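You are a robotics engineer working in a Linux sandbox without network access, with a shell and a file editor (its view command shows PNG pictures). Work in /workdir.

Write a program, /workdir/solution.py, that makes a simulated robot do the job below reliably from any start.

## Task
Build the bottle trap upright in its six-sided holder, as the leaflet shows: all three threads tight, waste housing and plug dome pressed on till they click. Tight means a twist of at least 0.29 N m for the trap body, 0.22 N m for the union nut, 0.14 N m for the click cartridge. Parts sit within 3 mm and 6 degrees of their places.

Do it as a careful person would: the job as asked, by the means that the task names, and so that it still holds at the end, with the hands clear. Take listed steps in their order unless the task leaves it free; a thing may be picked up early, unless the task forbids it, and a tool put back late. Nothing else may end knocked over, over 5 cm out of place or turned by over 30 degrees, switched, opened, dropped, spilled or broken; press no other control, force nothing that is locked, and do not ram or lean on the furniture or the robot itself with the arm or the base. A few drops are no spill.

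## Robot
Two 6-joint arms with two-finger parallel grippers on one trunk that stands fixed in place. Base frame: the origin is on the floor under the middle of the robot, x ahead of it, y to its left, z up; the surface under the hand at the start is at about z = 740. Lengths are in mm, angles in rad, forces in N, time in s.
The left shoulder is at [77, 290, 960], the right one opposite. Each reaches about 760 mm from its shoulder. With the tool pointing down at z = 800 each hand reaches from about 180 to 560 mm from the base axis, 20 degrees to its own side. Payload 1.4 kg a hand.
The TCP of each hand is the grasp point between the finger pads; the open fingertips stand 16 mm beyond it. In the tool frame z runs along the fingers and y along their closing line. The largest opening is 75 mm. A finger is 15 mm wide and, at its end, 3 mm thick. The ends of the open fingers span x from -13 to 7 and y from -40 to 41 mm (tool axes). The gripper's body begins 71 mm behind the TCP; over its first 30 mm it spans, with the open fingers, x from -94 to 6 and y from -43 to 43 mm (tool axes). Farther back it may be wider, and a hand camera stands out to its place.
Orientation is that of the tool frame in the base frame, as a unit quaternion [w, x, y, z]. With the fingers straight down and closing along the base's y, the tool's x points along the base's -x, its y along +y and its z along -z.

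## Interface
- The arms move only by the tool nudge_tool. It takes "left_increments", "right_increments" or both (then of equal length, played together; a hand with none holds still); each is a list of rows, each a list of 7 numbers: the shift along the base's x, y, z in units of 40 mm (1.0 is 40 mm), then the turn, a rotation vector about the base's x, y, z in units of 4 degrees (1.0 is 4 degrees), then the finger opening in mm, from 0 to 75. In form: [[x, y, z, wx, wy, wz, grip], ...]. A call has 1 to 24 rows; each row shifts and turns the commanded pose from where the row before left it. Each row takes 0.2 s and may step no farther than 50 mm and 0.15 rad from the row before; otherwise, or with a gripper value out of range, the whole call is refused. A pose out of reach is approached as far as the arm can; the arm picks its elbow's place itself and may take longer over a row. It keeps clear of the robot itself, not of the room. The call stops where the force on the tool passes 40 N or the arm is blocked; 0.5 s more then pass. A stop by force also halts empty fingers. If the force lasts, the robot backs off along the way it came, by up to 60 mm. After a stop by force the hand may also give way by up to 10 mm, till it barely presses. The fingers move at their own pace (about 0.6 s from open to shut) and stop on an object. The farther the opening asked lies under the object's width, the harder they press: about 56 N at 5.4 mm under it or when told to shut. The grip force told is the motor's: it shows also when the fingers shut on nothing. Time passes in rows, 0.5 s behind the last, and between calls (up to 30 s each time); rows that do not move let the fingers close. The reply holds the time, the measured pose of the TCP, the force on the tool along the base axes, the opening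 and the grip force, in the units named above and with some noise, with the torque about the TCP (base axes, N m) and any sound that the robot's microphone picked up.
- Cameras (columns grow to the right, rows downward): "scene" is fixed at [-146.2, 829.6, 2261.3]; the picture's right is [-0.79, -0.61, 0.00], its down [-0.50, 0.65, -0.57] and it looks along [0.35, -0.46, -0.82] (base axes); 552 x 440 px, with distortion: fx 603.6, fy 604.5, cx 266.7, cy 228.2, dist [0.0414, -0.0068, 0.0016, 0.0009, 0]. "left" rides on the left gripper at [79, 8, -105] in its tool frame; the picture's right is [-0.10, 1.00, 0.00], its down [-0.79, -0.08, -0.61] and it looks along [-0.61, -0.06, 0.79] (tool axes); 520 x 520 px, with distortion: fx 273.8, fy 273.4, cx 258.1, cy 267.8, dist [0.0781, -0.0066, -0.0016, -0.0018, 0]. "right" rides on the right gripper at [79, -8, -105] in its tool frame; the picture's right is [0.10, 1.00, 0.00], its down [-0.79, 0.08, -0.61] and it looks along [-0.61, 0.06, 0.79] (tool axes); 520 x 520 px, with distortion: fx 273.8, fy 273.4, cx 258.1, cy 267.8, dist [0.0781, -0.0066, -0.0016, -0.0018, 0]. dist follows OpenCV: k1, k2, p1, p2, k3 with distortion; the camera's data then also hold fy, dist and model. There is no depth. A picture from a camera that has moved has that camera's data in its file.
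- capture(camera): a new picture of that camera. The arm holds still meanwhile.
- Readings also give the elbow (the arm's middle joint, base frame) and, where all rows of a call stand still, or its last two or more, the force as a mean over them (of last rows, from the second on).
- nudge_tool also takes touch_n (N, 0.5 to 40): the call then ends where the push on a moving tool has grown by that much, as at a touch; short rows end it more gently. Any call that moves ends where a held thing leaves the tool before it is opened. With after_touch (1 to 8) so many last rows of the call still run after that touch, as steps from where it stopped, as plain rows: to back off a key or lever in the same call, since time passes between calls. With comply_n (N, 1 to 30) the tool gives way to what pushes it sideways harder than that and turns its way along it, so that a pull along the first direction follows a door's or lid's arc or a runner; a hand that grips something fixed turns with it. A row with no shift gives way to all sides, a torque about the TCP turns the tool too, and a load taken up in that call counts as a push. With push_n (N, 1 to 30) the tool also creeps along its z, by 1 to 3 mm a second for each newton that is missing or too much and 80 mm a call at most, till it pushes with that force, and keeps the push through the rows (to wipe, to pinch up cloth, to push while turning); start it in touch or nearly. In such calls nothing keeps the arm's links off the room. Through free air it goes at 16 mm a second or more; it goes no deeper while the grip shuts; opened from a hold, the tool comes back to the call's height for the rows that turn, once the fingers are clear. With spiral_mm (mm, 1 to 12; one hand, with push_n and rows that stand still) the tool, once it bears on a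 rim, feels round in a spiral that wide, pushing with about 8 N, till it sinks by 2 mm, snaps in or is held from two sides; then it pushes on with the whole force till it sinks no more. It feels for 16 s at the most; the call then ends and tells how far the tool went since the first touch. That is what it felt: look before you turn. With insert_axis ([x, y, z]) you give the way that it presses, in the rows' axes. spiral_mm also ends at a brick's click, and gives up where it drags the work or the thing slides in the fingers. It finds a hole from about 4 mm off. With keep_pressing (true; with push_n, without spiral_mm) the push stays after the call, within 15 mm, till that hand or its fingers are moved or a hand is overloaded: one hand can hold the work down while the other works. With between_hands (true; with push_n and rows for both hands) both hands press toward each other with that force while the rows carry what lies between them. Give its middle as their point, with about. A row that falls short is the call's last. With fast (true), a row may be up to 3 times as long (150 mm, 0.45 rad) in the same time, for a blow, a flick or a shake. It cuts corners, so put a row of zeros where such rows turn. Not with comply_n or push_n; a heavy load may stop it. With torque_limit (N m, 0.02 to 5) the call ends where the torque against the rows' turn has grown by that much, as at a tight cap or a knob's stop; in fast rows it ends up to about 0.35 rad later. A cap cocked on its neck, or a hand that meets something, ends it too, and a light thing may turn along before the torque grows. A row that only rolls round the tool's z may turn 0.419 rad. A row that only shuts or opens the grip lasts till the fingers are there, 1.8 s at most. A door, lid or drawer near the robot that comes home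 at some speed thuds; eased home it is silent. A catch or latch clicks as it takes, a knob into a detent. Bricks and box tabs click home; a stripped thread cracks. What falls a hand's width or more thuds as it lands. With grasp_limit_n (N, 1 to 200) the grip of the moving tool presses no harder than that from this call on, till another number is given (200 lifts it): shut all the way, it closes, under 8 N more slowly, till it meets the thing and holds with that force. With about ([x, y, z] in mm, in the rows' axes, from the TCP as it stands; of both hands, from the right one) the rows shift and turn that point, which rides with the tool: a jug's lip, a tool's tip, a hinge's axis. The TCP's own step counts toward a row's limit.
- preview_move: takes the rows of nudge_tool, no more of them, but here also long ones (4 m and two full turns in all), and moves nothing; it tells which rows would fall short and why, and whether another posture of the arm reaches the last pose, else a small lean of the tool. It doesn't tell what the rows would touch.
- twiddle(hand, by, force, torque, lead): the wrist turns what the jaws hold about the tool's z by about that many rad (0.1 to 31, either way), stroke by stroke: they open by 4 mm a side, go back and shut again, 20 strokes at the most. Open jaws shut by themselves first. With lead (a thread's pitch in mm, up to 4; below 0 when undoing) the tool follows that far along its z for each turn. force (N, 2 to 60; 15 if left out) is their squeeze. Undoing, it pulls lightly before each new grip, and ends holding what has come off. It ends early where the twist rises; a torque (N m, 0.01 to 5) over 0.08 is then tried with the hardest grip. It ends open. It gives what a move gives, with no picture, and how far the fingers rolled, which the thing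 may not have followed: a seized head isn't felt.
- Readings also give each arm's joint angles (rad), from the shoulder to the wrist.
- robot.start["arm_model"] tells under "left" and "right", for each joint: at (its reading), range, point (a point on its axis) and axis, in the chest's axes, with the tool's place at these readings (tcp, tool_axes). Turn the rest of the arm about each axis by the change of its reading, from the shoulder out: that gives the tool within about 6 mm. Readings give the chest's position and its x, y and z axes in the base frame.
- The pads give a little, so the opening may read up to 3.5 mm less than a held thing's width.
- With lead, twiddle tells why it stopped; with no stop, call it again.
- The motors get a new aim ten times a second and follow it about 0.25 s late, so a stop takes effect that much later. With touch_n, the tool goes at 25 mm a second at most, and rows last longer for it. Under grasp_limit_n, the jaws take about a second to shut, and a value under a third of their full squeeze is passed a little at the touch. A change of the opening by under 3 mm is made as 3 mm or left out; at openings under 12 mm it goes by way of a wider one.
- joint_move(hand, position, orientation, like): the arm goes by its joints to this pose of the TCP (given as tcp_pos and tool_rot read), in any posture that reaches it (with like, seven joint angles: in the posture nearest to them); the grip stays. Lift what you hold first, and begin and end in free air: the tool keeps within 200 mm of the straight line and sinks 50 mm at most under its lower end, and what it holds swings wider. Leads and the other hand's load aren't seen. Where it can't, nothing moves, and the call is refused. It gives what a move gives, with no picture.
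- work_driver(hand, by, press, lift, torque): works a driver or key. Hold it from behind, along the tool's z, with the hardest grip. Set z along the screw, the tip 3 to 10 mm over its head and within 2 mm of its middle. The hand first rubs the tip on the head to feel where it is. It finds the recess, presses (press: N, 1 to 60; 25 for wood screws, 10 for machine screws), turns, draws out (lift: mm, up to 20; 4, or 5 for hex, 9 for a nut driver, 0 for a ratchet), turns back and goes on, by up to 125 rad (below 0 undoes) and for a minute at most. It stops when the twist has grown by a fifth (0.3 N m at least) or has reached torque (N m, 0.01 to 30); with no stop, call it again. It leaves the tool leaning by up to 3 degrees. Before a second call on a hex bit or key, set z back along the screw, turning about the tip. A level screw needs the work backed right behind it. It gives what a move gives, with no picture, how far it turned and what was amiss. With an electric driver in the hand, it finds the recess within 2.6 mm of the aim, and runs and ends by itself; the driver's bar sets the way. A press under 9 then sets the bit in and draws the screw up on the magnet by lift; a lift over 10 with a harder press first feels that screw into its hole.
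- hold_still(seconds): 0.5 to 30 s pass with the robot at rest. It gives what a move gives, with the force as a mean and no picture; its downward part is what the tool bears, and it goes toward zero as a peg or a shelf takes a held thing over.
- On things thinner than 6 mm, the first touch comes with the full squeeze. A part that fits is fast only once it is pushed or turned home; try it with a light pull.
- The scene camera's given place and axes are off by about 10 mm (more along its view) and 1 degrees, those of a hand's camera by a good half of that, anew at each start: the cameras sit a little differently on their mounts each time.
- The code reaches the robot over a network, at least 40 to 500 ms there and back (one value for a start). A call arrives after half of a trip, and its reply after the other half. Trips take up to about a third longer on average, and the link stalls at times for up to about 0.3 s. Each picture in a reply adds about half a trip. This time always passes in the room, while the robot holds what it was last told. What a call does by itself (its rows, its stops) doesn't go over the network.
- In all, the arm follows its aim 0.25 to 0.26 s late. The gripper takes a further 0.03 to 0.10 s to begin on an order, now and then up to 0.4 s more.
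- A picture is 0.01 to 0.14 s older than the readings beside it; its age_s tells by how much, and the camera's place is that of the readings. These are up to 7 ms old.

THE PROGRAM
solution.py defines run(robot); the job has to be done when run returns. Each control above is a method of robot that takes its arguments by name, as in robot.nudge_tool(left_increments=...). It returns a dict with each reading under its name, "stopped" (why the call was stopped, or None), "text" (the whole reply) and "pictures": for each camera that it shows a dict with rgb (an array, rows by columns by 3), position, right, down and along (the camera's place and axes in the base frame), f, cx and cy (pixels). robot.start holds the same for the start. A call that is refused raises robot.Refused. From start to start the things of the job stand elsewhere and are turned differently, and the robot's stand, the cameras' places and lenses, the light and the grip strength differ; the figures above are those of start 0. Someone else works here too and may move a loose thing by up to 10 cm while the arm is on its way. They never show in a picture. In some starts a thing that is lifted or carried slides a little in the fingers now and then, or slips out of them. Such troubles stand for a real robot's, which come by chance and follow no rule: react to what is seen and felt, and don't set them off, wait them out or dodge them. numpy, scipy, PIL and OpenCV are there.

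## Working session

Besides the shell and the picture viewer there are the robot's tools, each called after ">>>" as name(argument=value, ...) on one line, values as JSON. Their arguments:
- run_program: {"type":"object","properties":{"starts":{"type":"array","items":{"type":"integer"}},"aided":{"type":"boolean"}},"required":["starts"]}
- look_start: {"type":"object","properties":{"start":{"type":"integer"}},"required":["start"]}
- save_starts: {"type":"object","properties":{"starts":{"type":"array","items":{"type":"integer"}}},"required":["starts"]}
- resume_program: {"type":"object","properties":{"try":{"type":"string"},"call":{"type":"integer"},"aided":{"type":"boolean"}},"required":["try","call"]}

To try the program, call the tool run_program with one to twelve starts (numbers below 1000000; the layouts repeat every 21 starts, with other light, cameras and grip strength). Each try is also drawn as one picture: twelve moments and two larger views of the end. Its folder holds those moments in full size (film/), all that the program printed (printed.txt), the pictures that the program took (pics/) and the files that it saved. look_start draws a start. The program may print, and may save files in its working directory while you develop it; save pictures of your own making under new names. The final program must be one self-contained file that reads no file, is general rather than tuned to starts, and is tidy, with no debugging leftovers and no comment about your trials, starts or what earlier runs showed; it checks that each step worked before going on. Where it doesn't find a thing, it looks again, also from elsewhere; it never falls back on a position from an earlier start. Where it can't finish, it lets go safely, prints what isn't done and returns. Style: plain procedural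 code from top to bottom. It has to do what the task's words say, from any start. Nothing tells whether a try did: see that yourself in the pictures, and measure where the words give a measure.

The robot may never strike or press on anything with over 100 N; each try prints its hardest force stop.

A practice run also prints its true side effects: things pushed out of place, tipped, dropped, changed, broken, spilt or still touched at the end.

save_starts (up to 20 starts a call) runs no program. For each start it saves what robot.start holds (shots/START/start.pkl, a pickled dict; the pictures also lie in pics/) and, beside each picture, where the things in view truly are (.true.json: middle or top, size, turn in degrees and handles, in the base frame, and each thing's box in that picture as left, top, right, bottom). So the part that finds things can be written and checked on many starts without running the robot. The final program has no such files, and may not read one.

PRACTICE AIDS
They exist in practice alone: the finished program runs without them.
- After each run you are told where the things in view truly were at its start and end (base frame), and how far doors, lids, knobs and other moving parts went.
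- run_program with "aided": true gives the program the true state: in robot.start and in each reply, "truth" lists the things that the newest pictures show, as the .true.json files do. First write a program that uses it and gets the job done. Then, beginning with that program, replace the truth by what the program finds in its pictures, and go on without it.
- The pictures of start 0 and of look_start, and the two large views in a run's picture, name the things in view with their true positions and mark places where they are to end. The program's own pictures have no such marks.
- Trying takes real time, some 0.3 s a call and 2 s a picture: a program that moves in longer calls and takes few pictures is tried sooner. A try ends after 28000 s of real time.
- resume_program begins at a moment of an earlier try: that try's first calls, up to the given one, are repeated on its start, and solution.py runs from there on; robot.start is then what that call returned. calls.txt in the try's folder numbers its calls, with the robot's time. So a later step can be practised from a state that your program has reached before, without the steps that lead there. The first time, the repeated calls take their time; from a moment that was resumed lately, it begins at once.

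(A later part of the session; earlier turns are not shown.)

```bash
cd /workdir/dev && cat src/40_see.py src/45_shapes.py src/46_parts.py
```

```text
# ---------------------------------------------------------------- pictures

# A shut finger in the tool frame: its outline as the hand's camera sees it, and convex pieces that cover it.
FINGER = np.array([[-43.1, 1.8, -28.8], [-18.4, 0.23, -0.3], [-4.4, 0.05, 14.8], [5.7, 0.23, 15.4],
                   [6.8, 2.47, 14.9], [6.8, 7.4, -12.3], [6.95, 22.5, -48.8]])
GRIPPER_PIECES = [np.vstack([FINGER[1:6], [[6.8, 0.6, -12.3], [-29, 0.9, -12.3]]]),
                  np.vstack([FINGER[[0, 5, 6]], [[6.8, 0.6, -12.3], [-29, 0.9, -12.3], [7, 25, -75], [7, 2, -75], [-75, 2, -60]]]),
                  np.array([[7, 25, -60], [7, -40, -60], [40, 25, -110], [40, -40, -110], [-80, 25, -60], [-80, -40, -60]])]
FINGERS, COVERED = 1, 2  # marks for what hides a pixel


def make_view(picture, hand=None):
    """A picture with its camera's true pose and the colour planes in which edges are sought."""
    u, _, vt = np.linalg.svd(np.array([picture["right"], picture["down"], picture["along"]], float).T)
    view = SimpleNamespace(lens=picture, rgb=picture["rgb"], hand=hand, pose=(np.array(picture["position"], float), u @ vt))
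    red, green, blue = np.moveaxis(16 * np.sqrt(view.rgb.astype(np.float32) + 4), 2, 0)
    planes = np.dstack([(red + green + blue) / 3, 1.5 * (red - green), 0.4 * (red + green) - 0.8 * blue])
    view.planes = cv2.GaussianBlur(planes, (0, 0), 0.6)
    view.hidden, view.edges = np.zeros(view.rgb.shape[:2], np.uint8), {}
    if hand:
        view.read = compose(view.pose, invert(mount(hand)))
        view.gap = S.gap[hand]
        locate_view(view)
    return view


def locate_view(view):
    view.tool = true_pose(view.hand, view.read)
    view.pose = compose(view.tool, mount(view.hand, S.errors[view.hand]))
    view.hidden = np.zeros_like(view.hidden)
    for piece, mark in zip(GRIPPER_PIECES, (FINGERS, FINGERS, COVERED)):
        for side in (1, -1):
            hide(view, place(view.tool, (piece + [0, view.gap / 2, 0]) * [1, side, 1]), mark)


def hide_hand(view, hand, point):
    """Marks where the other hand's fingers stand in front of a point."""
    for side in (1, -1):
        pieces = [place(here(hand), (piece + [0, S.gap[hand] / 2, 0]) * [1, side, 1]) for piece in GRIPPER_PIECES]
        if norm((pieces[0][1] - view.pose[0])[:2]) < norm((point - view.pose[0])[:2]) + 5:
            for piece in pieces:
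                hide(view, piece, COVERED, 3)


def hide(view, corners, mark, margin=2):
    """Marks the part of the picture that a convex thing covers."""
    between = (corners[:, None] + corners[None]).reshape(-1, 3) / 2
    uv = np.clip(pixels(view, between), -3000, 3000)
    hull = cv2.convexHull(np.round(uv).astype(np.int32))
    cv2.fillConvexPoly(view.hidden, hull, mark)
    cv2.polylines(view.hidden, [hull], True, mark, 2 * margin)


def look(camera):
    picture = S.robot.capture(camera=camera)["pictures"][camera]
    return make_view(picture, camera if camera in SIDE else None)


def lens_pixels(lens, points):
    depth = np.maximum(points[..., 2], 1e-3)
    x, y = points[..., 0] / depth, points[..., 1] / depth
    k1, k2, p1, p2 = lens.get("dist", [0] * 4)[:4]
    r2 = np.minimum(x * x + y * y, 4)
    k = 1 + k1 * r2 + k2 * r2 * r2
    return np.stack([lens["f"] * (x * k + 2 * p1 * x * y + p2 * (r2 + 2 * x * x)) + lens["cx"],
                     lens.get("fy", lens["f"]) * (y * k + p1 * (r2 + 2 * y * y) + 2 * p2 * x * y) + lens["cy"]], -1)


def pixels(view, points):
    return lens_pixels(view.lens, (np.asarray(points, float) - view.pose[0]) @ view.pose[1])


def rays(view, uv):
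    lens = view.lens
    uv = np.asarray(uv, float)
    points = np.concatenate([(uv - [lens["cx"], lens["cy"]]) / lens["f"], np.ones(uv.shape[:-1] + (1,))], -1)
    for _ in range(12):
        points[..., :2] += 0.85 * (uv - lens_pixels(lens, points)) / lens["f"]
    return points @ view.pose[1].T


def sample(image, uv, blend=cv2.INTER_LINEAR):
    """The image at a grid or list of pixel places; zero outside."""
    if uv.ndim == 2:
        return sample(image, uv[None], blend)[0]
    return cv2.remap(image, np.clip(uv.astype(np.float32), -9, 9999), None, blend)


def in_sight(view, uv, between=False):
    """Which pixel places are in the picture and not hidden; the fingers don't hide what is between them."""
    height, width = view.hidden.shape
    within = (np.abs(uv[..., 0] - width / 2) < width / 2 - 5) & (np.abs(uv[..., 1] - height / 2) < height / 2 - 5)
    return within & (sample(view.hidden, uv, cv2.INTER_NEAREST) <= FINGERS * between)


def trace(view, outline, pose):
    """An outline's points that a picture shows: in space, in pixels, their normals, and if they lie between the fingers."""
    points, tangents = outline(place(invert(pose), view.pose[0]))
    points = np.vstack([place(pose, points), view.pose[0] - view.pose[1][:, 2]])
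    between = np.abs((points - view.tool[0]) @ view.tool[1][:, 1]) < view.gap / 2 + 1 if view.hand else np.zeros(len(points), bool)
    uv = pixels(view, points)
    seen = in_sight(view, uv, between) & ((points - view.pose[0]) @ view.pose[1][:, 2] > 20)
    along = unit(pixels(view, points[seen] + 0.05 * tangents[seen[:-1]] @ pose[1].T) - uv[seen])
    return points[seen], uv[seen], along[:, ::-1] * [-1, 1], between[seen]


def find_edges(view, uv, normals, reach, colour=None, between=np.zeros(1, bool)):
    """For each point, how far along its normal the best edge lies, and how clear that edge is."""
    steps = np.arange(-reach - 1.5, reach + 1.51, 0.5)
    lines = uv[:, None] + steps[None, :, None] * normals[:, None]
    along = (normals[:, ::-1] * [1, -1])[:, None]
    profile = sum(sample(view.planes, lines + k * along) for k in (-1, 0, 1)) / 3
    change = profile[:, 2:] - profile[:, :-2]
    slope = norm(change) if colour is None else np.maximum(change @ colour, 0)
    steps = steps[1:-1]
    middle = slope[:, 1:-1]
    peak = (middle >= slope[:, :-2]) & (middle > slope[:, 2:]) & in_sight(view, lines[:, 2:-2], between[:, None])
    merit = peak * np.minimum(middle, 25) ** 0.7 * np.exp(-0.5 * (steps[1:-1] / (0.6 * reach)) ** 2)
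    best = merit.argmax(1) + 1
    a, b, c = (slope[np.arange(len(uv)), best + k] for k in (-1, 0, 1))
    found = merit.max(1) > 0
    offset = steps[best] + 0.25 * (a - c) / np.minimum(a - 2 * b + c, -1e-6)
    return np.where(found, offset, 0), found * np.clip((b - 1.5) / 8, 0, 1)


def edge_terms(view, outline, pose, reach, colour=None):
    """An outline's misses in a picture, their weights, and how a shift and turn of the pose changes them."""
    points, uv, normals, between = trace(view, outline, pose)
    if not len(points):
        return np.zeros(0), np.zeros(0), np.zeros((0, 6))
    misses, weights = find_edges(view, uv, normals, reach, colour, between)
    shift = np.stack([((pixels(view, points + 0.05 * e) - uv) * normals).sum(1) / 0.05 for e in np.eye(3)], 1)
    return misses, weights, np.hstack([shift, np.cross(points - pose[0], shift)])


def fit_pose(views, outline, pose, spread, reaches=(6, 4, 3, 2, 1.5), colour=None, centre=None):
    """Moves a thing's pose till its outline lies on the pictures' edges.

    spread tells how far the pose may stray from centre (the first pose if left out): three shifts and
    three turns in the base axes, or their covariance. The fit's support is the share of the outline found.
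    Where two cameras see the thing, its distance from each follows from the other's picture, not from its size.
    """
    centre = pose if centre is None else centre
    spread = np.asarray(spread, float)
    stereo = len({view.hand for view in views}) > 1
    prior = np.eye(6 + len(views)) / 25
    prior[:6, :6] = np.diag(spread ** -2.0) if spread.ndim == 1 else np.linalg.inv(spread)
    for reach in reaches:
        terms = [edge_terms(view, outline, pose, reach, colour) for view in views]
        misses, weights, J = (np.concatenate(t) for t in zip(*terms))
        depths = [np.outer(t[2][:, :3] @ unit(pose[0] - view.pose[0]), own) for t, view, own in zip(terms, views, np.eye(len(views)))]
        J = np.hstack([J, stereo * np.vstack(depths)])
        strayed = np.r_[pose[0] - centre[0], turn_vector(pose[1] @ centre[1].T), np.zeros(len(views))]
        step = 0 * strayed
        for scale in (reach, reach / 2, reach / 3, reach / 4):
            trust = weights / (1 + ((misses - J @ step) / scale) ** 2) ** 2 / max(reach / 2, 1.0) ** 2
            information = J.T @ (J * trust[:, None])
            step = np.linalg.solve(information + prior, J.T @ (trust * misses) - prior @ strayed)
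        pose = pose[0] + step[:3], turn(step[3:6]) @ pose[1]
    hits = np.sqrt(weights) * np.exp(-0.5 * ((misses - J @ step) / 0.6) ** 2)
    by_view = np.split(hits, np.cumsum([len(t[0]) for t in terms])[:-1])
    return SimpleNamespace(pose=pose, information=information[:6, :6], count=len(hits), support=hits.sum() / max(len(hits), 1),
                           least=min((part.mean() for part in by_view if len(part) > 10), default=0),
                           strayed=(strayed + step) @ prior @ (strayed + step))


def edge_maps(view, blur):
    """How clear an edge there is at each pixel, for eight directions, stacked into one image; clutter counts against it."""
    if blur not in view.edges:
        gx, gy = (cv2.Sobel(view.planes, cv2.CV_32F, k, 1 - k, scale=1 / 8) for k in (1, 0))
        xx, xy, yy = (gx * gx).sum(2), (gx * gy).sum(2), (gy * gy).sum(2)
        angle = np.arctan2(2 * xy, xx - yy) / 2
        slope = np.sqrt(np.hypot(2 * xy, xx - yy))
        grid = np.dstack(np.meshgrid(*(np.arange(n, dtype=np.float32) for n in slope.shape[::-1])))
        across = np.dstack([np.cos(angle), np.sin(angle)])
        crest = slope >= np.maximum(sample(slope, grid + across), sample(slope, grid - across))
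        clear = crest * np.sqrt(np.clip((slope - 1.5) / 7, 0, 1))
        maps = [clear * np.cos(angle - k * np.pi / 8) ** 12 for k in range(8)]
        maps = [np.minimum(2.5 * blur * cv2.GaussianBlur(m, (0, 0), blur), 1) for m in np.float32(maps)]
        view.edges[blur] = np.vstack([m - 0.7 * cv2.blur(m, (21, 21)) for m in maps])
    return view.edges[blur]


def scan(view, outline, pose, shifts, blur=1.0):
    """For each shift of a thing, how much of its outline then lies on edges: the sum, and how many points show."""
    points, _, normals, between = trace(view, outline, pose)
    if not len(points):
        return np.zeros(len(shifts)), np.zeros(len(shifts))
    uv = lens_pixels(view.lens, np.float32((points - view.pose[0]) @ view.pose[1]) + np.float32(shifts @ view.pose[1])[:, None])
    seen = in_sight(view, uv, between)
    uv[..., 1] += view.hidden.shape[0] * (np.round(np.arctan2(normals[:, 1], normals[:, 0]) * 8 / np.pi) % 8)
    return (sample(edge_maps(view, blur), uv) * seen).sum(1), seen.sum(1)


def peaks(scores, places, apart, count):
    """The indices of the best scores whose places lie apart."""
    scores, found = np.array(scores, float), []
    while len(found) < count and scores.max() > -np.inf:
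        found.append(scores.argmax())
        scores[norm(places - places[found[-1]]) < apart] = -np.inf
    return found


def freeze(outline, pose, views):
    """An outline that stays as the cameras see it at this pose."""
    eyes = np.array([place(invert(pose), view.pose[0]) for view in views])
    shown = [outline(eye) for eye in eyes]
    return lambda eye: shown[norm(eyes - eye).argmin()]


def locate(views, outline, guesses, spread):
    """Finds a thing within twice the spread (a covariance) of one of some guessed poses; the first is the likeliest."""
    sizes, axes = np.linalg.eigh(spread[:3, :3])
    pixel = min(norm(guesses[0][0] - view.pose[0]) / view.lens["f"] for view in views)
    for blur in (1.0, 1.5, 2.2, 3.2):
        step = 1.4 * blur * pixel
        counts = (2 * np.sqrt(sizes) / step).astype(int)
        if np.prod(2 * counts + 1) < min(5000, 15000 / len(guesses)):
            break
    shifts = np.stack(np.meshgrid(*(np.arange(-n, n + 1) * step for n in counts)), -1).reshape(-1, 3) @ axes.T
    penalty = 0.01 * (shifts @ np.linalg.inv(spread[:3, :3]) * shifts).sum(1)
    finds = []
    for guess in guesses:
        frozen = freeze(outline, guess, views)
        total, count = np.sum([scan(view, frozen, guess, shifts, blur) for view in views], 0)
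        scores = total / max(count.max(), 1) - penalty
        finds += [(scores[k], guess, frozen, shifts[k], max(count.max(), 1)) for k in peaks(scores, shifts, 2.5 * step, 3)]
    fits = []
    for _, guess, frozen, shift, count in sorted(finds, key=lambda find: -find[0])[:min(2 + len(guesses), 8)]:
        fit = fit_pose(views, frozen, (guess[0] + shift, guess[1]), spread, (2 + 2 * blur, 3, 2, 1.5), centre=guess)
        fits.append((fit.support * min(fit.count / count + 0.2, 1) - 0.01 * fit.strayed + 0.02 * (guess is guesses[0]), fit.pose, guess))
    _, pose, guess = max(fits, key=lambda fit: fit[0])
    return fit_pose(views, outline, pose, spread, (2, 1.5), centre=guess)
# ---------------------------------------------------------------- turned shapes

def turned(profile, pose=(np.zeros(3), np.eye(3))):
    """A solid of revolution from its profile: corners (radius, height, shows as a crease), counter-clockwise."""
    profile = np.array(profile, float)
    section = np.zeros((int(5 * profile[:, 1].max()) + 12, int(5 * profile[:, 0].max()) + 7), np.uint8)
    cv2.fillPoly(section, [np.round(80 * (profile[:, :2] + [0, 1])).astype(np.int32)], 1, shift=4)
    return SimpleNamespace(profile=profile, pose=pose, section=cv2.erode(section, np.ones((4, 4), np.uint8)))


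def shifted(pieces, pose):
    return [SimpleNamespace(**{**vars(piece), "pose": compose(pose, piece.pose)}) for piece in pieces]


def inside(pieces, points):
    found = np.zeros(points.shape[:-1], bool)
    for piece in pieces:
        local = (points - piece.pose[0]) @ piece.pose[1]
        uv = 5 * np.stack([np.hypot(local[..., 0], local[..., 1]), local[..., 2] + 1], -1)
        found |= sample(piece.section, uv, cv2.INTER_NEAREST) > 0
    return found


def turned_edges(piece, eye, spacing):
    """Points and directions along the rims and flanks of a turned piece that may show from the eye."""
    eye = place(invert(piece.pose), eye)
    toward, far = bearing(eye), np.hypot(*eye[:2])
    corners = piece.profile[:, :2]
    sides = np.roll(corners, -1, 0) - corners
    normals = unit(sides[:, ::-1] * [1, -1])
    points, tangents = [np.zeros((0, 3))], [np.zeros((0, 3))]
    for k, (radius, height, crease) in enumerate(piece.profile):
        if radius > 1:
            angles = np.linspace(-np.pi, np.pi, 2 * int(np.pi * radius / spacing) + 6, endpoint=False)
            sight = unit(np.c_[far * np.cos(angles) - radius, far * np.sin(angles), 0 * angles + eye[2] - height])[:, ::2]
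            before, after = sight @ normals[k - 1], sight @ normals[k]
            rim = (before * after < 0) & (normals[k - 1] @ sides[k] < 0)
            shows = rim | (np.minimum(before, after) > 0.12) & bool(crease)
            ways = np.c_[np.cos(angles + toward), np.sin(angles + toward), 0 * angles][shows]
            points.append(radius * ways + [0, 0, height])
            tangents.append(np.cross(UP, ways) * np.where(before > 0, -1, 1)[shows, None])
        if normals[k, 0] > 0.05 and norm(sides[k]) > 2.5:
            cosine = (radius - normals[k, 1] * (eye[2] - height) / normals[k, 0]) / max(far, 1e-6)
            count = int(norm(sides[k]) / spacing) + 1
            for side in (1, -1) if abs(cosine) < 1 else ():
                plane = np.array([level(toward + side * np.arccos(cosine)), UP])
                points.append((corners[k] + sides[k] * (np.arange(count)[:, None] + 0.5) / count) @ plane)
                tangents.append(np.tile(-side * unit(sides[k]) @ plane, (count, 1)))
    return place(piece.pose, np.vstack(points)), np.vstack(tangents) @ piece.pose[1].T
# ---------------------------------------------------------------- the parts, in the leaflet's order

def part(profile, grips, squeeze, mate, seat, let_go=0.0, lying=None, slope=0.0):
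    """Describes a part.

    grips: (width, height that the fingertips go down to, distance from the axis); squeeze: the grip in N; mate: what it goes on;
    seat: its foot's height in the trap; let_go: how far above that it is let go; lying: its middle's height when it lies on its side.
    """
    radius = max(corner[0] for corner in profile)
    return SimpleNamespace(pieces=[turned(profile)], grips=[(*grip, 0)[:3] for grip in grips], squeeze=squeeze, mate=mate, seat=seat,
                           let_go=let_go, lying=lying or radius, slope=slope, height=max(corner[1] for corner in profile), radius=radius)


PARTS = {
    "cup": part([(0, 0, 0), (22, 0, 0), (22, 14, 0), (28, 19, 0), (28, 44, 1), (24.45, 44, 0), (24.45, 57.3, 0), (23.5, 58, 0),
                 (21.25, 58, 1), (21.25, 15, 0), (0, 15, 0)], [(56, 24)], 30, "holder", 8),
    "seal": part([(25.35, 1, 0), (26.1, 0, 0), (29, 0, 0), (30, 1, 0), (30, 3, 0), (29, 4, 0), (26.1, 4, 0), (25.35, 3, 0)],
                 [(4.6, -1.5, 27.7), (4.6, -1.5, -27.7)], 12, "cup", 52, 16),
    "body": part([(26.1, 0, 1), (29.7, 0, 1), (29.7, 14, 0), (28.1, 14, 0), (28.1, 53, 1), (25, 56, 1), (20.5, 56, 0), (20.5, 70, 0),
                  (19.5, 72, 0), (17.65, 72, 1), (17.65, 20, 0), (26.1, 20, 0)], [(41, 58), (60, 9)], 40, "cup", 56, 6, 28.3, 0.04),
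    "tube": part([(14, 0, 0), (15.4, 0, 0), (16, 0.8, 0), (16, 99.2, 0), (15.4, 100, 0), (14, 100, 1)], [(32, 74)], 30, "body", 84),
    "washer": part([(17.5, 0, 1), (19.1, 0, 1), (20.5, 8, 1), (16.4, 8, 1)], [(41, -2)], 12, "tube", 128, 3),
    "nut": part([(21.5, 0, 0), (25.8, 0, 1), (25.8, 21, 0), (24, 24, 1), (16.7, 24, 1), (16.7, 21, 0), (21.5, 21, 0)], [(52, 5)], 30, "tube", 116, 6),
    "housing": part([(16.5, 0, 0), (21.1, 0, 1), (21.1, 19.3, 0), (24.1, 22, 0), (24.1, 40, 0), (29, 40, 0), (29, 44, 1), (21.5, 44, 0),
                     (21.5, 47.6, 0), (20.3, 49, 0), (18.65, 49, 1), (18.65, 20, 0), (0, 20, 0), (0, 19, 0), (16.5, 19, 0)], [(58, 33)], 200, "tube", 168, 1),
    "gasket": part([(22, 0, 0), (29, 0, 1), (29, 7, 0), (28, 8, 0), (22.8, 8, 0), (22, 7.2, 0)], [(7, 2.5, 25.5), (7, 2.5, -25.5)], 12, "housing", 212, 6),
    "strainer": part([(4.5, 0, 0), (16.3, 0, 0), (17.85, 1.5, 0), (17.85, 18, 0), (30, 18, 0), (29.25, 20.2, 1), (18, 22, 1),
                      (15.6, 18, 1), (15.6, 2, 0), (4.5, 2, 0)], [(60, 11)], 25, "housing", 201, 12),
    "cartridge": part([(0, 0, 0), (3, 0, 0), (3.75, 1, 0), (3.75, 18, 0), (10.9, 18, 1), (10.9, 50, 1), (4.1, 50, 0), (4.1, 57.3, 0),
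                       (3.3, 58, 0), (0, 58, 0)], [(22, 40), (22, 30)], 30, "strainer", 186, 6),
    "dome": part([(0, 0, 0), (12.3, 0, 0), (12.3, 9, 0), (29, 9, 0), (28.2, 16.4, 1), (21, 19.2, 0), (11, 21.3, 0), (0, 22, 0)],
                 [(58, 5)], 200, "cartridge", 236, 1),
}
PARTS["body"].pieces.append(turned([(13.15, 20, 0), (15.8, 20, 0), (15.8, 47, 1), (13.15, 47, 1)], (np.array([0, 0, 35.0]), ry(np.pi / 2))))
CUP_FOOT = 45.0, 14.0  # across flats, height


def foot_edges(eye):
    """The edges of the cup's six-sided foot that face the eye."""
    corners = hexagon(CUP_FOOT[0])
    points, tangents = prism_edges(corners, 0, CUP_FOOT[1], eye, 3, rim_only=True)
    heights = np.arange(1.0, CUP_FOOT[1], 1.5)
    upright = np.array([[*corner, z] for corner in corners for z in heights])
    low = points[:, 2] < 1
    return np.vstack([points[low], upright]), np.vstack([tangents[low], np.tile(UP, (len(upright), 1))])


def part_outline(name, others=(), pose=(np.zeros(3), np.eye(3)), anchor=0.0, spacing=3.0):
    """The outline of a part or the holder at a pose, less what it and other parts (name, pose) hide.

    It is given about the point at the height anchor on the part's axis.
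    """
    pieces = PARTS[name].pieces if name in PARTS else []
    screens = [piece for other, at in others for piece in shifted(PARTS[other].pieces, compose(invert(pose), at))]

    def solid(points):
        found = inside([*pieces, *screens], points)
        if name == "cup":
            found |= (across_flats(points) < CUP_FOOT[0] - 0.6) & (np.abs(points[..., 2] - CUP_FOOT[1] / 2) < CUP_FOOT[1] / 2 - 0.2)
            if "holder" in S.fixed and norm((pose[0] - S.fixed["holder"][0])[:2]) < 20:
                found |= holder_solid(place(compose(invert(S.fixed["holder"]), pose), points))
        return found

    def outline(eye):
        eye = eye + anchor * UP
        curves = [turned_edges(piece, eye, spacing) for piece in pieces] or [holder_outline(eye)]
        if name == "cup":
            above = curves[0][0][:, 2] > CUP_FOOT[1] + 0.5
            curves = [(curves[0][0][above], curves[0][1][above]), foot_edges(eye)]
        points, tangents = unhidden(curves, eye, solid, 100)
        return points - anchor * UP, tangents
    return outline
```

```bash
cd /workdir/dev && cat src/50_fixed.py src/55_world.py src/60_cal.py src/65_survey.py
```

```text
# ---------------------------------------------------------------- the holder and the rack

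def rectangle(x0, x1, y0, y1):
    return np.array([[x0, y0], [x1, y0], [x1, y1], [x0, y1]], float)


def hexagon(flats):
    return np.array([level(k * np.pi / 3)[:2] for k in range(6)]) * flats / np.sqrt(3)


def across_flats(points):
    return 2 * np.abs(points[..., :2] @ np.array([level(np.pi / 6 + k * np.pi / 3)[:2] for k in range(3)]).T).max(-1)


def prism_edges(corners, low, high, eye, spacing=6.0, rim_only=False):
    """Points and directions along the level edges of a prism that show from the eye; clockwise corners make a hole."""
    points, tangents = [], []
    for a, b in zip(corners, np.roll(corners, -1, 0)):
        way = np.r_[unit(b - a), 0]
        facing = np.cross(way, UP) @ unit(eye - np.r_[(a + b) / 2, high])
        if rim_only:
            heights = [low if facing > 0 else high]
        else:
            heights = [high] if facing < 0 else [low, high] if facing > 0.25 else []
        for z in heights:
            for u in np.linspace(0.08, 0.92, max(int(norm(b - a) / spacing), 2)):
                points.append([*(a + u * (b - a)), z])
                tangents.append(way)
    return np.reshape(points, (-1, 3)), np.reshape(tangents, (-1, 3))


def circle_edges(centre, radius, count):
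    ways = np.array([level(a) for a in np.arange(count) * 2 * np.pi / count])
    return centre + radius * ways, np.cross(UP, ways)


def unhidden(curves, eye, solid, length):
    """Joins curves and keeps the points from which the way to the eye misses the solid."""
    points, tangents = (np.concatenate(c) for c in zip(*curves))
    ways = points[:, None] + np.arange(1.2, length, 1.2)[None, :, None] * unit(eye - points)[:, None]
    free = ~solid(ways).any(1)
    return points[free], tangents[free]


def holder_solid(points):
    flats = across_flats(points)
    return (flats > 46.3) & (flats < 72) & (points[..., 2] > 6) & (points[..., 2] < 18)


def holder_rim(eye):
    return unhidden([prism_edges(rectangle(-50, 50, -70, 70), 0.9, 6.2, eye, rim_only=True)], eye, holder_solid, 50)


def holder_outline(eye):
    curves = [prism_edges(rectangle(-49.9, 49.9, -70, 70), 0.9, 6.2, eye, 9), prism_edges(hexagon(72.2), 6.2, 19, eye),
              prism_edges(hexagon(45.8)[::-1], 6.2, 19, eye)]
    curves += [circle_edges([*c, 6.6], 3.3, 8) for c in rectangle(-38, 38, -58, 58)]
    return unhidden(curves, eye, holder_solid, 50)


def bush_solid(points):
    return (norm(points[..., :2] - BUSH[:2]) < 13) & (points[..., 2] < BUSH[2] - 0.5)


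def rack_rim(eye):
    return unhidden([prism_edges(rectangle(-40, 40, -120, 120), 0.9, 6.2, eye, rim_only=True)], eye, bush_solid, 60)


def rack_outline(eye):
    curves = [prism_edges(rectangle(-39.8, 39.8, -120.1, 120.1), 0.9, 6.2, eye, 9)]
    curves += [prism_edges(rectangle(x - 3, x + 3, -75.2, 110.3), 14, 14, eye, 9, True) for x in (-9, 9)]
    curves += [circle_edges([30.8 * s, 110 * s, 6.6], 3.3, 8) for s in (1, -1)]
    curves += [circle_edges(BUSH, 13, 14), circle_edges(BUSH, 4.2, 8)]
    return unhidden(curves, eye, bush_solid, 60)


def wood_and_table(view):
    """For each pixel, +1 where it looks like wood and -1 where it looks like the table."""
    light, redness, yellowness = np.moveaxis(cv2.GaussianBlur(view.planes, (0, 0), 0.8), 2, 0)
    wood = (redness > 0.13 * light) & (yellowness > 0.13 * light)
    table = redness < -0.05 * light
    return (wood.astype(np.float32) - table) * (view.hidden == 0)


def find_plates(views, plates, near, within, yaws):
    """The best place on the table for a set of wooden plates (middle, half size), and how well it matches."""
    cell = 5.0
    span = cell * (max((norm(np.array(middle)) + norm(np.array(half))) // cell for middle, half in plates) + 6)
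    grid = np.arange(-within - span, within + span + 1, cell)
    points = np.stack(np.broadcast_arrays(near[0] + grid[:, None], near[1] + grid[None], TABLE + 6), -1)
    plan = np.clip(sum(sample(wood_and_table(v), pixels(v, points)) for v in views), -1, 1)
    offsets = np.stack(np.meshgrid(*[np.arange(-span, span + 1, cell)] * 2, indexing="ij"), -1)
    best = -1.0, None
    for yaw in yaws:
        beyond = np.min([(np.abs(offsets @ rz(yaw)[:2, :2] - middle) - half).max(-1) for middle, half in plates], 0)
        inside, around = beyond < -3, (beyond > 4) & (beyond < 22)
        pattern = (inside / inside.sum() - around / around.sum()).astype(np.float32) / 2
        _, match, _, (j, i) = cv2.minMaxLoc(cv2.matchTemplate(plan, pattern, cv2.TM_CCORR))
        if match > best[0]:
            best = match, (np.array([near[0] - within + cell * i, near[1] - within + cell * j, TABLE]), rz(yaw))
    return best


def find_workplace(views):
    """Finds holder and rack roughly; tells how well they match."""
    plates = [([0, 0], PLATES["holder"][0]), (RACK_FROM_HOLDER[:2], PLATES["rack"][0])]
    match, pose = find_plates(views, plates, [450, 0], 550, np.arange(-120, 121, 3) * DEG)
    S.first_guess = pose
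    S.fixed = {"holder": pose, "rack": (place(pose, RACK_FROM_HOLDER), pose[1]), "leaflet": (place(pose, [175, 0, 0]), pose[1])}
    return match


def sight_plate(view, name, within):
    """The holder's or rack's pose as this picture shows it, or None."""
    half, rim, outline = PLATES[name]
    pose = S.fixed[name]
    if within > 10:
        yaws = bearing(pose[1][:, 0]) + np.arange(-9, 10, 3) * DEG
        match, pose = find_plates([view], [([0, 0], half)], pose[0], within, yaws)
        if match < 0.4:
            return None
    spread = [25] * 3 + [4 * DEG] * 3
    fit = fit_pose([view], rim, pose, spread, (14, 10, 7, 5, 3, 2)[0 if within > 10 else 2:], np.array([0, -0.8, -0.6]))
    fit = fit_pose([view], outline, fit.pose, spread, (3, 2, 1.5, 1.5), centre=pose)
    return fit if fit.support > 0.5 and fit.count > 60 else None


PLATES = {"holder": ([50, 70], holder_rim, holder_outline), "rack": ([40, 120], rack_rim, rack_outline)}
RACK_FROM_HOLDER = np.array([-55.0, -250.0, 0.0])
BUSH = np.array([0.0, -102.2, 27.1])
HOLDER_TOP = 19.0
# ---------------------------------------------------------------- what stands on the table

FIXED_BLOCKS = {"holder": [([0, 0, 3], [50, 70, 3.5]), ([0, 0, 10], [41, 36, 9])],
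                "rack": [([0, 0, 3], [40, 120, 3.5]), ([0, 17.5, 10], [12, 93, 4]), ([0, -102, 14], [13, 13, 13])]}
LEAFLET_LEAN, LEAFLET_HALF = 0.35, 210.0


def part_blocks(name, pose):
    """Cylinders that cover a part."""
    blocks = []
    for piece in shifted(PARTS[name].pieces, pose):
        for (r0, z0, _), (r1, z1, _) in zip(piece.profile, np.roll(piece.profile, -1, 0)):
            if z1 > z0 + 1.5:
                blocks.append(((place(piece.pose, [0, 0, (z0 + z1) / 2]), piece.pose[1]), [max(r0, r1)] * 2 + [(z1 - z0) / 2], True))
    return blocks


def obstacles(but=()):
    """Blocks that cover everything the arms could hit, but for the named things."""
    blocks = [((np.array([0, 0, 885.0]), np.eye(3)), [145, 420, 20], False)]
    if S.unseen:
        blocks.append(((np.array([0, 0, TABLE]), np.eye(3)), [1000, 1000, PARTS["tube"].height], False))
    for name, pose in S.fixed.items():
        if name == "leaflet":
            blocks.append((compose(pose, ([57, 0, 130], ry(LEAFLET_LEAN))), [10, 215, 145], False))
        elif name not in but:
            blocks += [((place(pose, middle), pose[1]), half, False) for middle, half in FIXED_BLOCKS[name]]
    for name, pose in S.places.items():
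        if name not in but:
            blocks += part_blocks(name, pose)
    return blocks


def part_balls(name, pose):
    """Balls that roughly cover a part."""
    balls = []
    for (middle, axes), (radius, _, half), _ in part_blocks(name, pose):
        size = min(radius, max(half, 4))
        rim = [(radius - size) * level(a) for a in np.arange(8) * np.pi / 4]
        balls += [[*(middle + axes @ (at + [0, 0, z])), size] for at in rim for z in {size - half, 0, half - size} if z == 0 or half > size]
    return np.array(balls)
# ---------------------------------------------------------------- learning the arms' errors

# The holder's place and turn, the rack's against it, and how each seems to lean in pictures.
WORLD_SPREAD = np.r_[40, 40, 4 * DEG, 2, 2, 0.3 * DEG, [0.7 * DEG] * 4]


def begin(robot):
    S.robot, S.read, S.gap, S.fixed, S.places, S.sightings, S.mounts = robot, {}, {}, {}, {}, [], {}
    S.built, S.hold, S.unseen = [], {}, True
    note(robot.start)
    S.command = dict(S.read)
    S.grip = {hand: 75.0 for hand in SIDE}
    S.load = {hand: np.zeros((0, 4)) for hand in SIDE}
    S.errors = {hand: ERROR_USUAL.copy() for hand in SIDE}
    S.world = np.zeros(len(WORLD_SPREAD))


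def measure_mount(views):
    """Finds how a hand's camera sits on its mount from the fingers' outline in its pictures."""
    hand = views[0].hand
    lens, points, tangents = mount(hand), [], []
    for side in (1, -1):
        corners = (FINGER + [0, views[0].gap / 2, 0]) * [1, side, 1] - lens[0]
        for a, b, count in zip(corners, corners[1:], (8, 8, 4, 2, 10, 12)):
            points += [a + (b - a) * (k + 0.5) / count for k in range(count)]
            tangents += [side * unit(a - b)] * count
    bare = [SimpleNamespace(lens=v.lens, planes=v.planes, hidden=0 * v.hidden, hand=None, pose=(np.zeros(3), lens[1])) for v in views]
    fit = fit_pose(bare, lambda eye: (np.array(points), np.array(tangents)), (np.zeros(3), np.eye(3)), [12] * 3 + [DEG] * 3,
                   (30, 22, 15, 10, 7, 5, 3, 2, 1.5), np.array([1.0, 0, 0]))
    if fit.support > 0.7:
        error = -np.r_[fit.pose[0], turn_vector(fit.pose[1])]
        S.mounts[hand] = error, whitener(fit.information / len(views), 0.1, 0.03 * DEG)
        if not S.sightings:
            S.errors[hand][MOUNT] = error


def whitener(information, shift_floor, turn_floor):
    """The matrix that scales a pose's misses by how well a fit has told them."""
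    spread = 2 * np.linalg.inv(information + np.diag([1e-3] * 3 + [1] * 3)) + np.diag([shift_floor ** 2] * 3 + [turn_floor ** 2] * 3)
    return np.linalg.cholesky(np.linalg.inv(spread)).T


def plate_poses(world):
    holder = S.first_guess[0] + [*world[:2], 0], rz(world[2]) @ S.first_guess[1]
    return {"holder": holder, "rack": compose(holder, (RACK_FROM_HOLDER + [*world[3:5], 0], rz(world[5])))}


def sighting_misses(hand, values):
    """How far the plates, as a hand has seen them, lie from where these errors and this world would put them."""
    errors, world = values[:len(ERROR_USUAL)], values[len(ERROR_USUAL):]
    plates, lens = plate_poses(world), mount(hand, errors)
    leans = {"holder": turn([*world[6:8], 0]), "rack": turn([*world[8:10], 0])}
    misses = [S.mounts[hand][1] @ (errors[MOUNT] - S.mounts[hand][0])] if hand in S.mounts else [np.zeros(6)]
    for seen in S.sightings:
        if seen.hand == hand:
            at, R = plates[seen.name]
            lens_pose = compose(real_pose(hand, seen.q, errors, seen.torques), lens)
            at, R = compose(seen.lens_pose, compose(invert(lens_pose), (at, leans[seen.name] @ R)))
            misses.append(seen.scale @ np.r_[at - seen.pose[0], cv2.Rodrigues(R @ seen.pose[1].T)[0][:, 0]])
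    return np.concatenate(misses)


def update_errors():
    """One robust least-squares step for both arms' errors and the plates' places."""
    count = len(ERROR_USUAL)
    spread = np.r_[ERROR_SPREAD, ERROR_SPREAD, WORLD_SPREAD]
    usual = np.r_[ERROR_USUAL, ERROR_USUAL, 0 * WORLD_SPREAD]
    values = np.r_[S.errors["left"], S.errors["right"], S.world]
    misses, slopes = [], []
    for k, hand in enumerate(SIDE):
        own = np.r_[k * count:(k + 1) * count, 2 * count:len(values)]
        misses.append(sighting_misses(hand, values[own]))
        slopes.append(np.zeros((len(misses[-1]), len(values))))
        for column, nudge in zip(own, 1e-3 * np.diag(spread[own])):
            slopes[-1][:, column] = (sighting_misses(hand, values[own] + nudge) - misses[-1]) / 1e-3
    misses, J = np.concatenate(misses), np.vstack(slopes)
    trust = np.ones(len(misses))
    for _ in range(5):
        step = -np.linalg.solve(J.T @ (J * trust[:, None]) + np.eye(len(values)), J.T @ (trust * misses) + (values - usual) / spread)
        trust = np.repeat(1 / (1 + ((misses + J @ step).reshape(-1, 6) ** 2).sum(1) / 25), 6)
    values = values + step * spread
    S.errors = {"left": values[:count], "right": values[count:2 * count]}
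    S.world = values[2 * count:]
    S.fixed.update(plate_poses(S.world))


def learn_from(view):
    """Adds what a hand's picture shows of holder and rack to what is known of the arm."""
    known = sum(seen.hand == view.hand for seen in S.sightings)
    q = inverse(view.hand, view.read, loose=True)
    count = len(S.sightings)
    for name in PLATES:
        fit = sight_plate(view, name, 90 if known < 2 else 40 if known < 8 else 10)
        if fit:
            S.sightings.append(SimpleNamespace(hand=view.hand, name=name, q=q, torques=weight_torques(view.hand, q), lens_pose=view.pose,
                                               pose=fit.pose, scale=whitener(fit.information, 0.3, 0.3 * DEG)))
    if len(S.sightings) > count:
        update_errors()
        locate_view(view)


def viewpoint(hand, target, R, distance, spot=(0.0, -0.4)):
    """The tool's pose from which the target shows at a spot of the picture's free half."""
    lens, axes = mount(hand, S.errors[hand])
    return target - distance * R @ axes @ unit(np.array([*spot, 1])) - R @ lens, R


def calibrate(hand, count=12):
    """Looks at holder and rack from many postures; gives the pictures."""
    random, postures, views = np.random.default_rng(1), [], []
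    for k in range(count):
        choices, room = [], room_for(hand)
        for _ in range(600):
            target = S.fixed["holder" if random.random() < 0.8 else "rack"][0]
            R = tool(bearing(target - shoulder(hand)) + random.uniform(-1.3, 1.3), random.uniform(-0.4, 1.0)) @ rz(random.normal() * 0.3)
            pose = viewpoint(hand, target, R, random.uniform(210, 420), (random.uniform(-0.3, 0.3), random.uniform(-0.55, -0.35)))
            if slack(hand, pose) > 0.1 and pose[0][2] > TABLE + (200 if k < 2 else 160) and room(pose) > 35:
                q = inverse(hand, pose)
                choices.append((min([norm(q - seen) for seen in postures], default=-norm(q - inverse(hand, aim(hand), True))), q, pose))
            if len(choices) > 25:
                break
        choices.sort(key=lambda choice: choice[0])
        if choices:
            _, q, pose = choices[len(choices) // 3 if 0 < k < 3 else -1]
            postures.append(q)
            travel(hand, pose)
            views.append(look(hand))
            if k < 2:
                measure_mount(views)
                locate_view(views[-1])
            learn_from(views[-1])
    measure_mount(views)
    update_errors()
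    return views
# ---------------------------------------------------------------- finding the parts

def view_of(target, distance, earlier=()):
    """Takes a picture of a spot on the table, from a side from which the earlier ones don't show it."""
    sights = [unit(target - view.pose[0]) for view in earlier if norm(target - view.pose[0]) < 1.5 * distance and in_sight(view, pixels(view, [target]))[0]]
    choices = []
    for hand in (hand for hand in SIDE if target[1] * SIDE[hand] > -150):
        room = room_for(hand)
        for aside in np.arange(-75, 76, 15) * DEG:
            for tilt, farther in ((-15, 1), (0, 1), (12, 1), (24, 1), (36, 1), (0, 1.25), (24, 1.25), (36, 1.25), (36, 1.6), (48, 1.6), (48, 2.1)):
                pose = viewpoint(hand, target, tool(bearing(target - shoulder(hand)) + aside, tilt * DEG), farther * distance, (0, -0.45))
                if slack(hand, pose) > 0.1 and room(pose) > 30:
                    sight = unit(target - place(pose, mount(hand)[0]))
                    novelty = min([norm(sight - seen) for seen in sights] + [0.6])
                    choices.append((2 * novelty - farther - 0.1 * abs(aside) - 0.01 * abs(tilt - 24) - norm(target - shoulder(hand)) / 2000, hand, pose))
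    if not choices:
        raise Trouble("a spot on the table can't be looked at")
    _, hand, pose = max(choices, key=lambda choice: choice[0])
    S.grip[hand] = 75.0
    travel(hand, pose)
    return look(hand)


def look_round(earlier):
    """Pictures of all the table round the holder, of each spot from two sides."""
    views = []
    for y in (400, 135, -135, -400):
        for x in (-160, -160, 140, 140):
            views.append(view_of(place(S.fixed["holder"], [x, y, 0]), 320, views))
            learn_from(views[-1])
    return views
```

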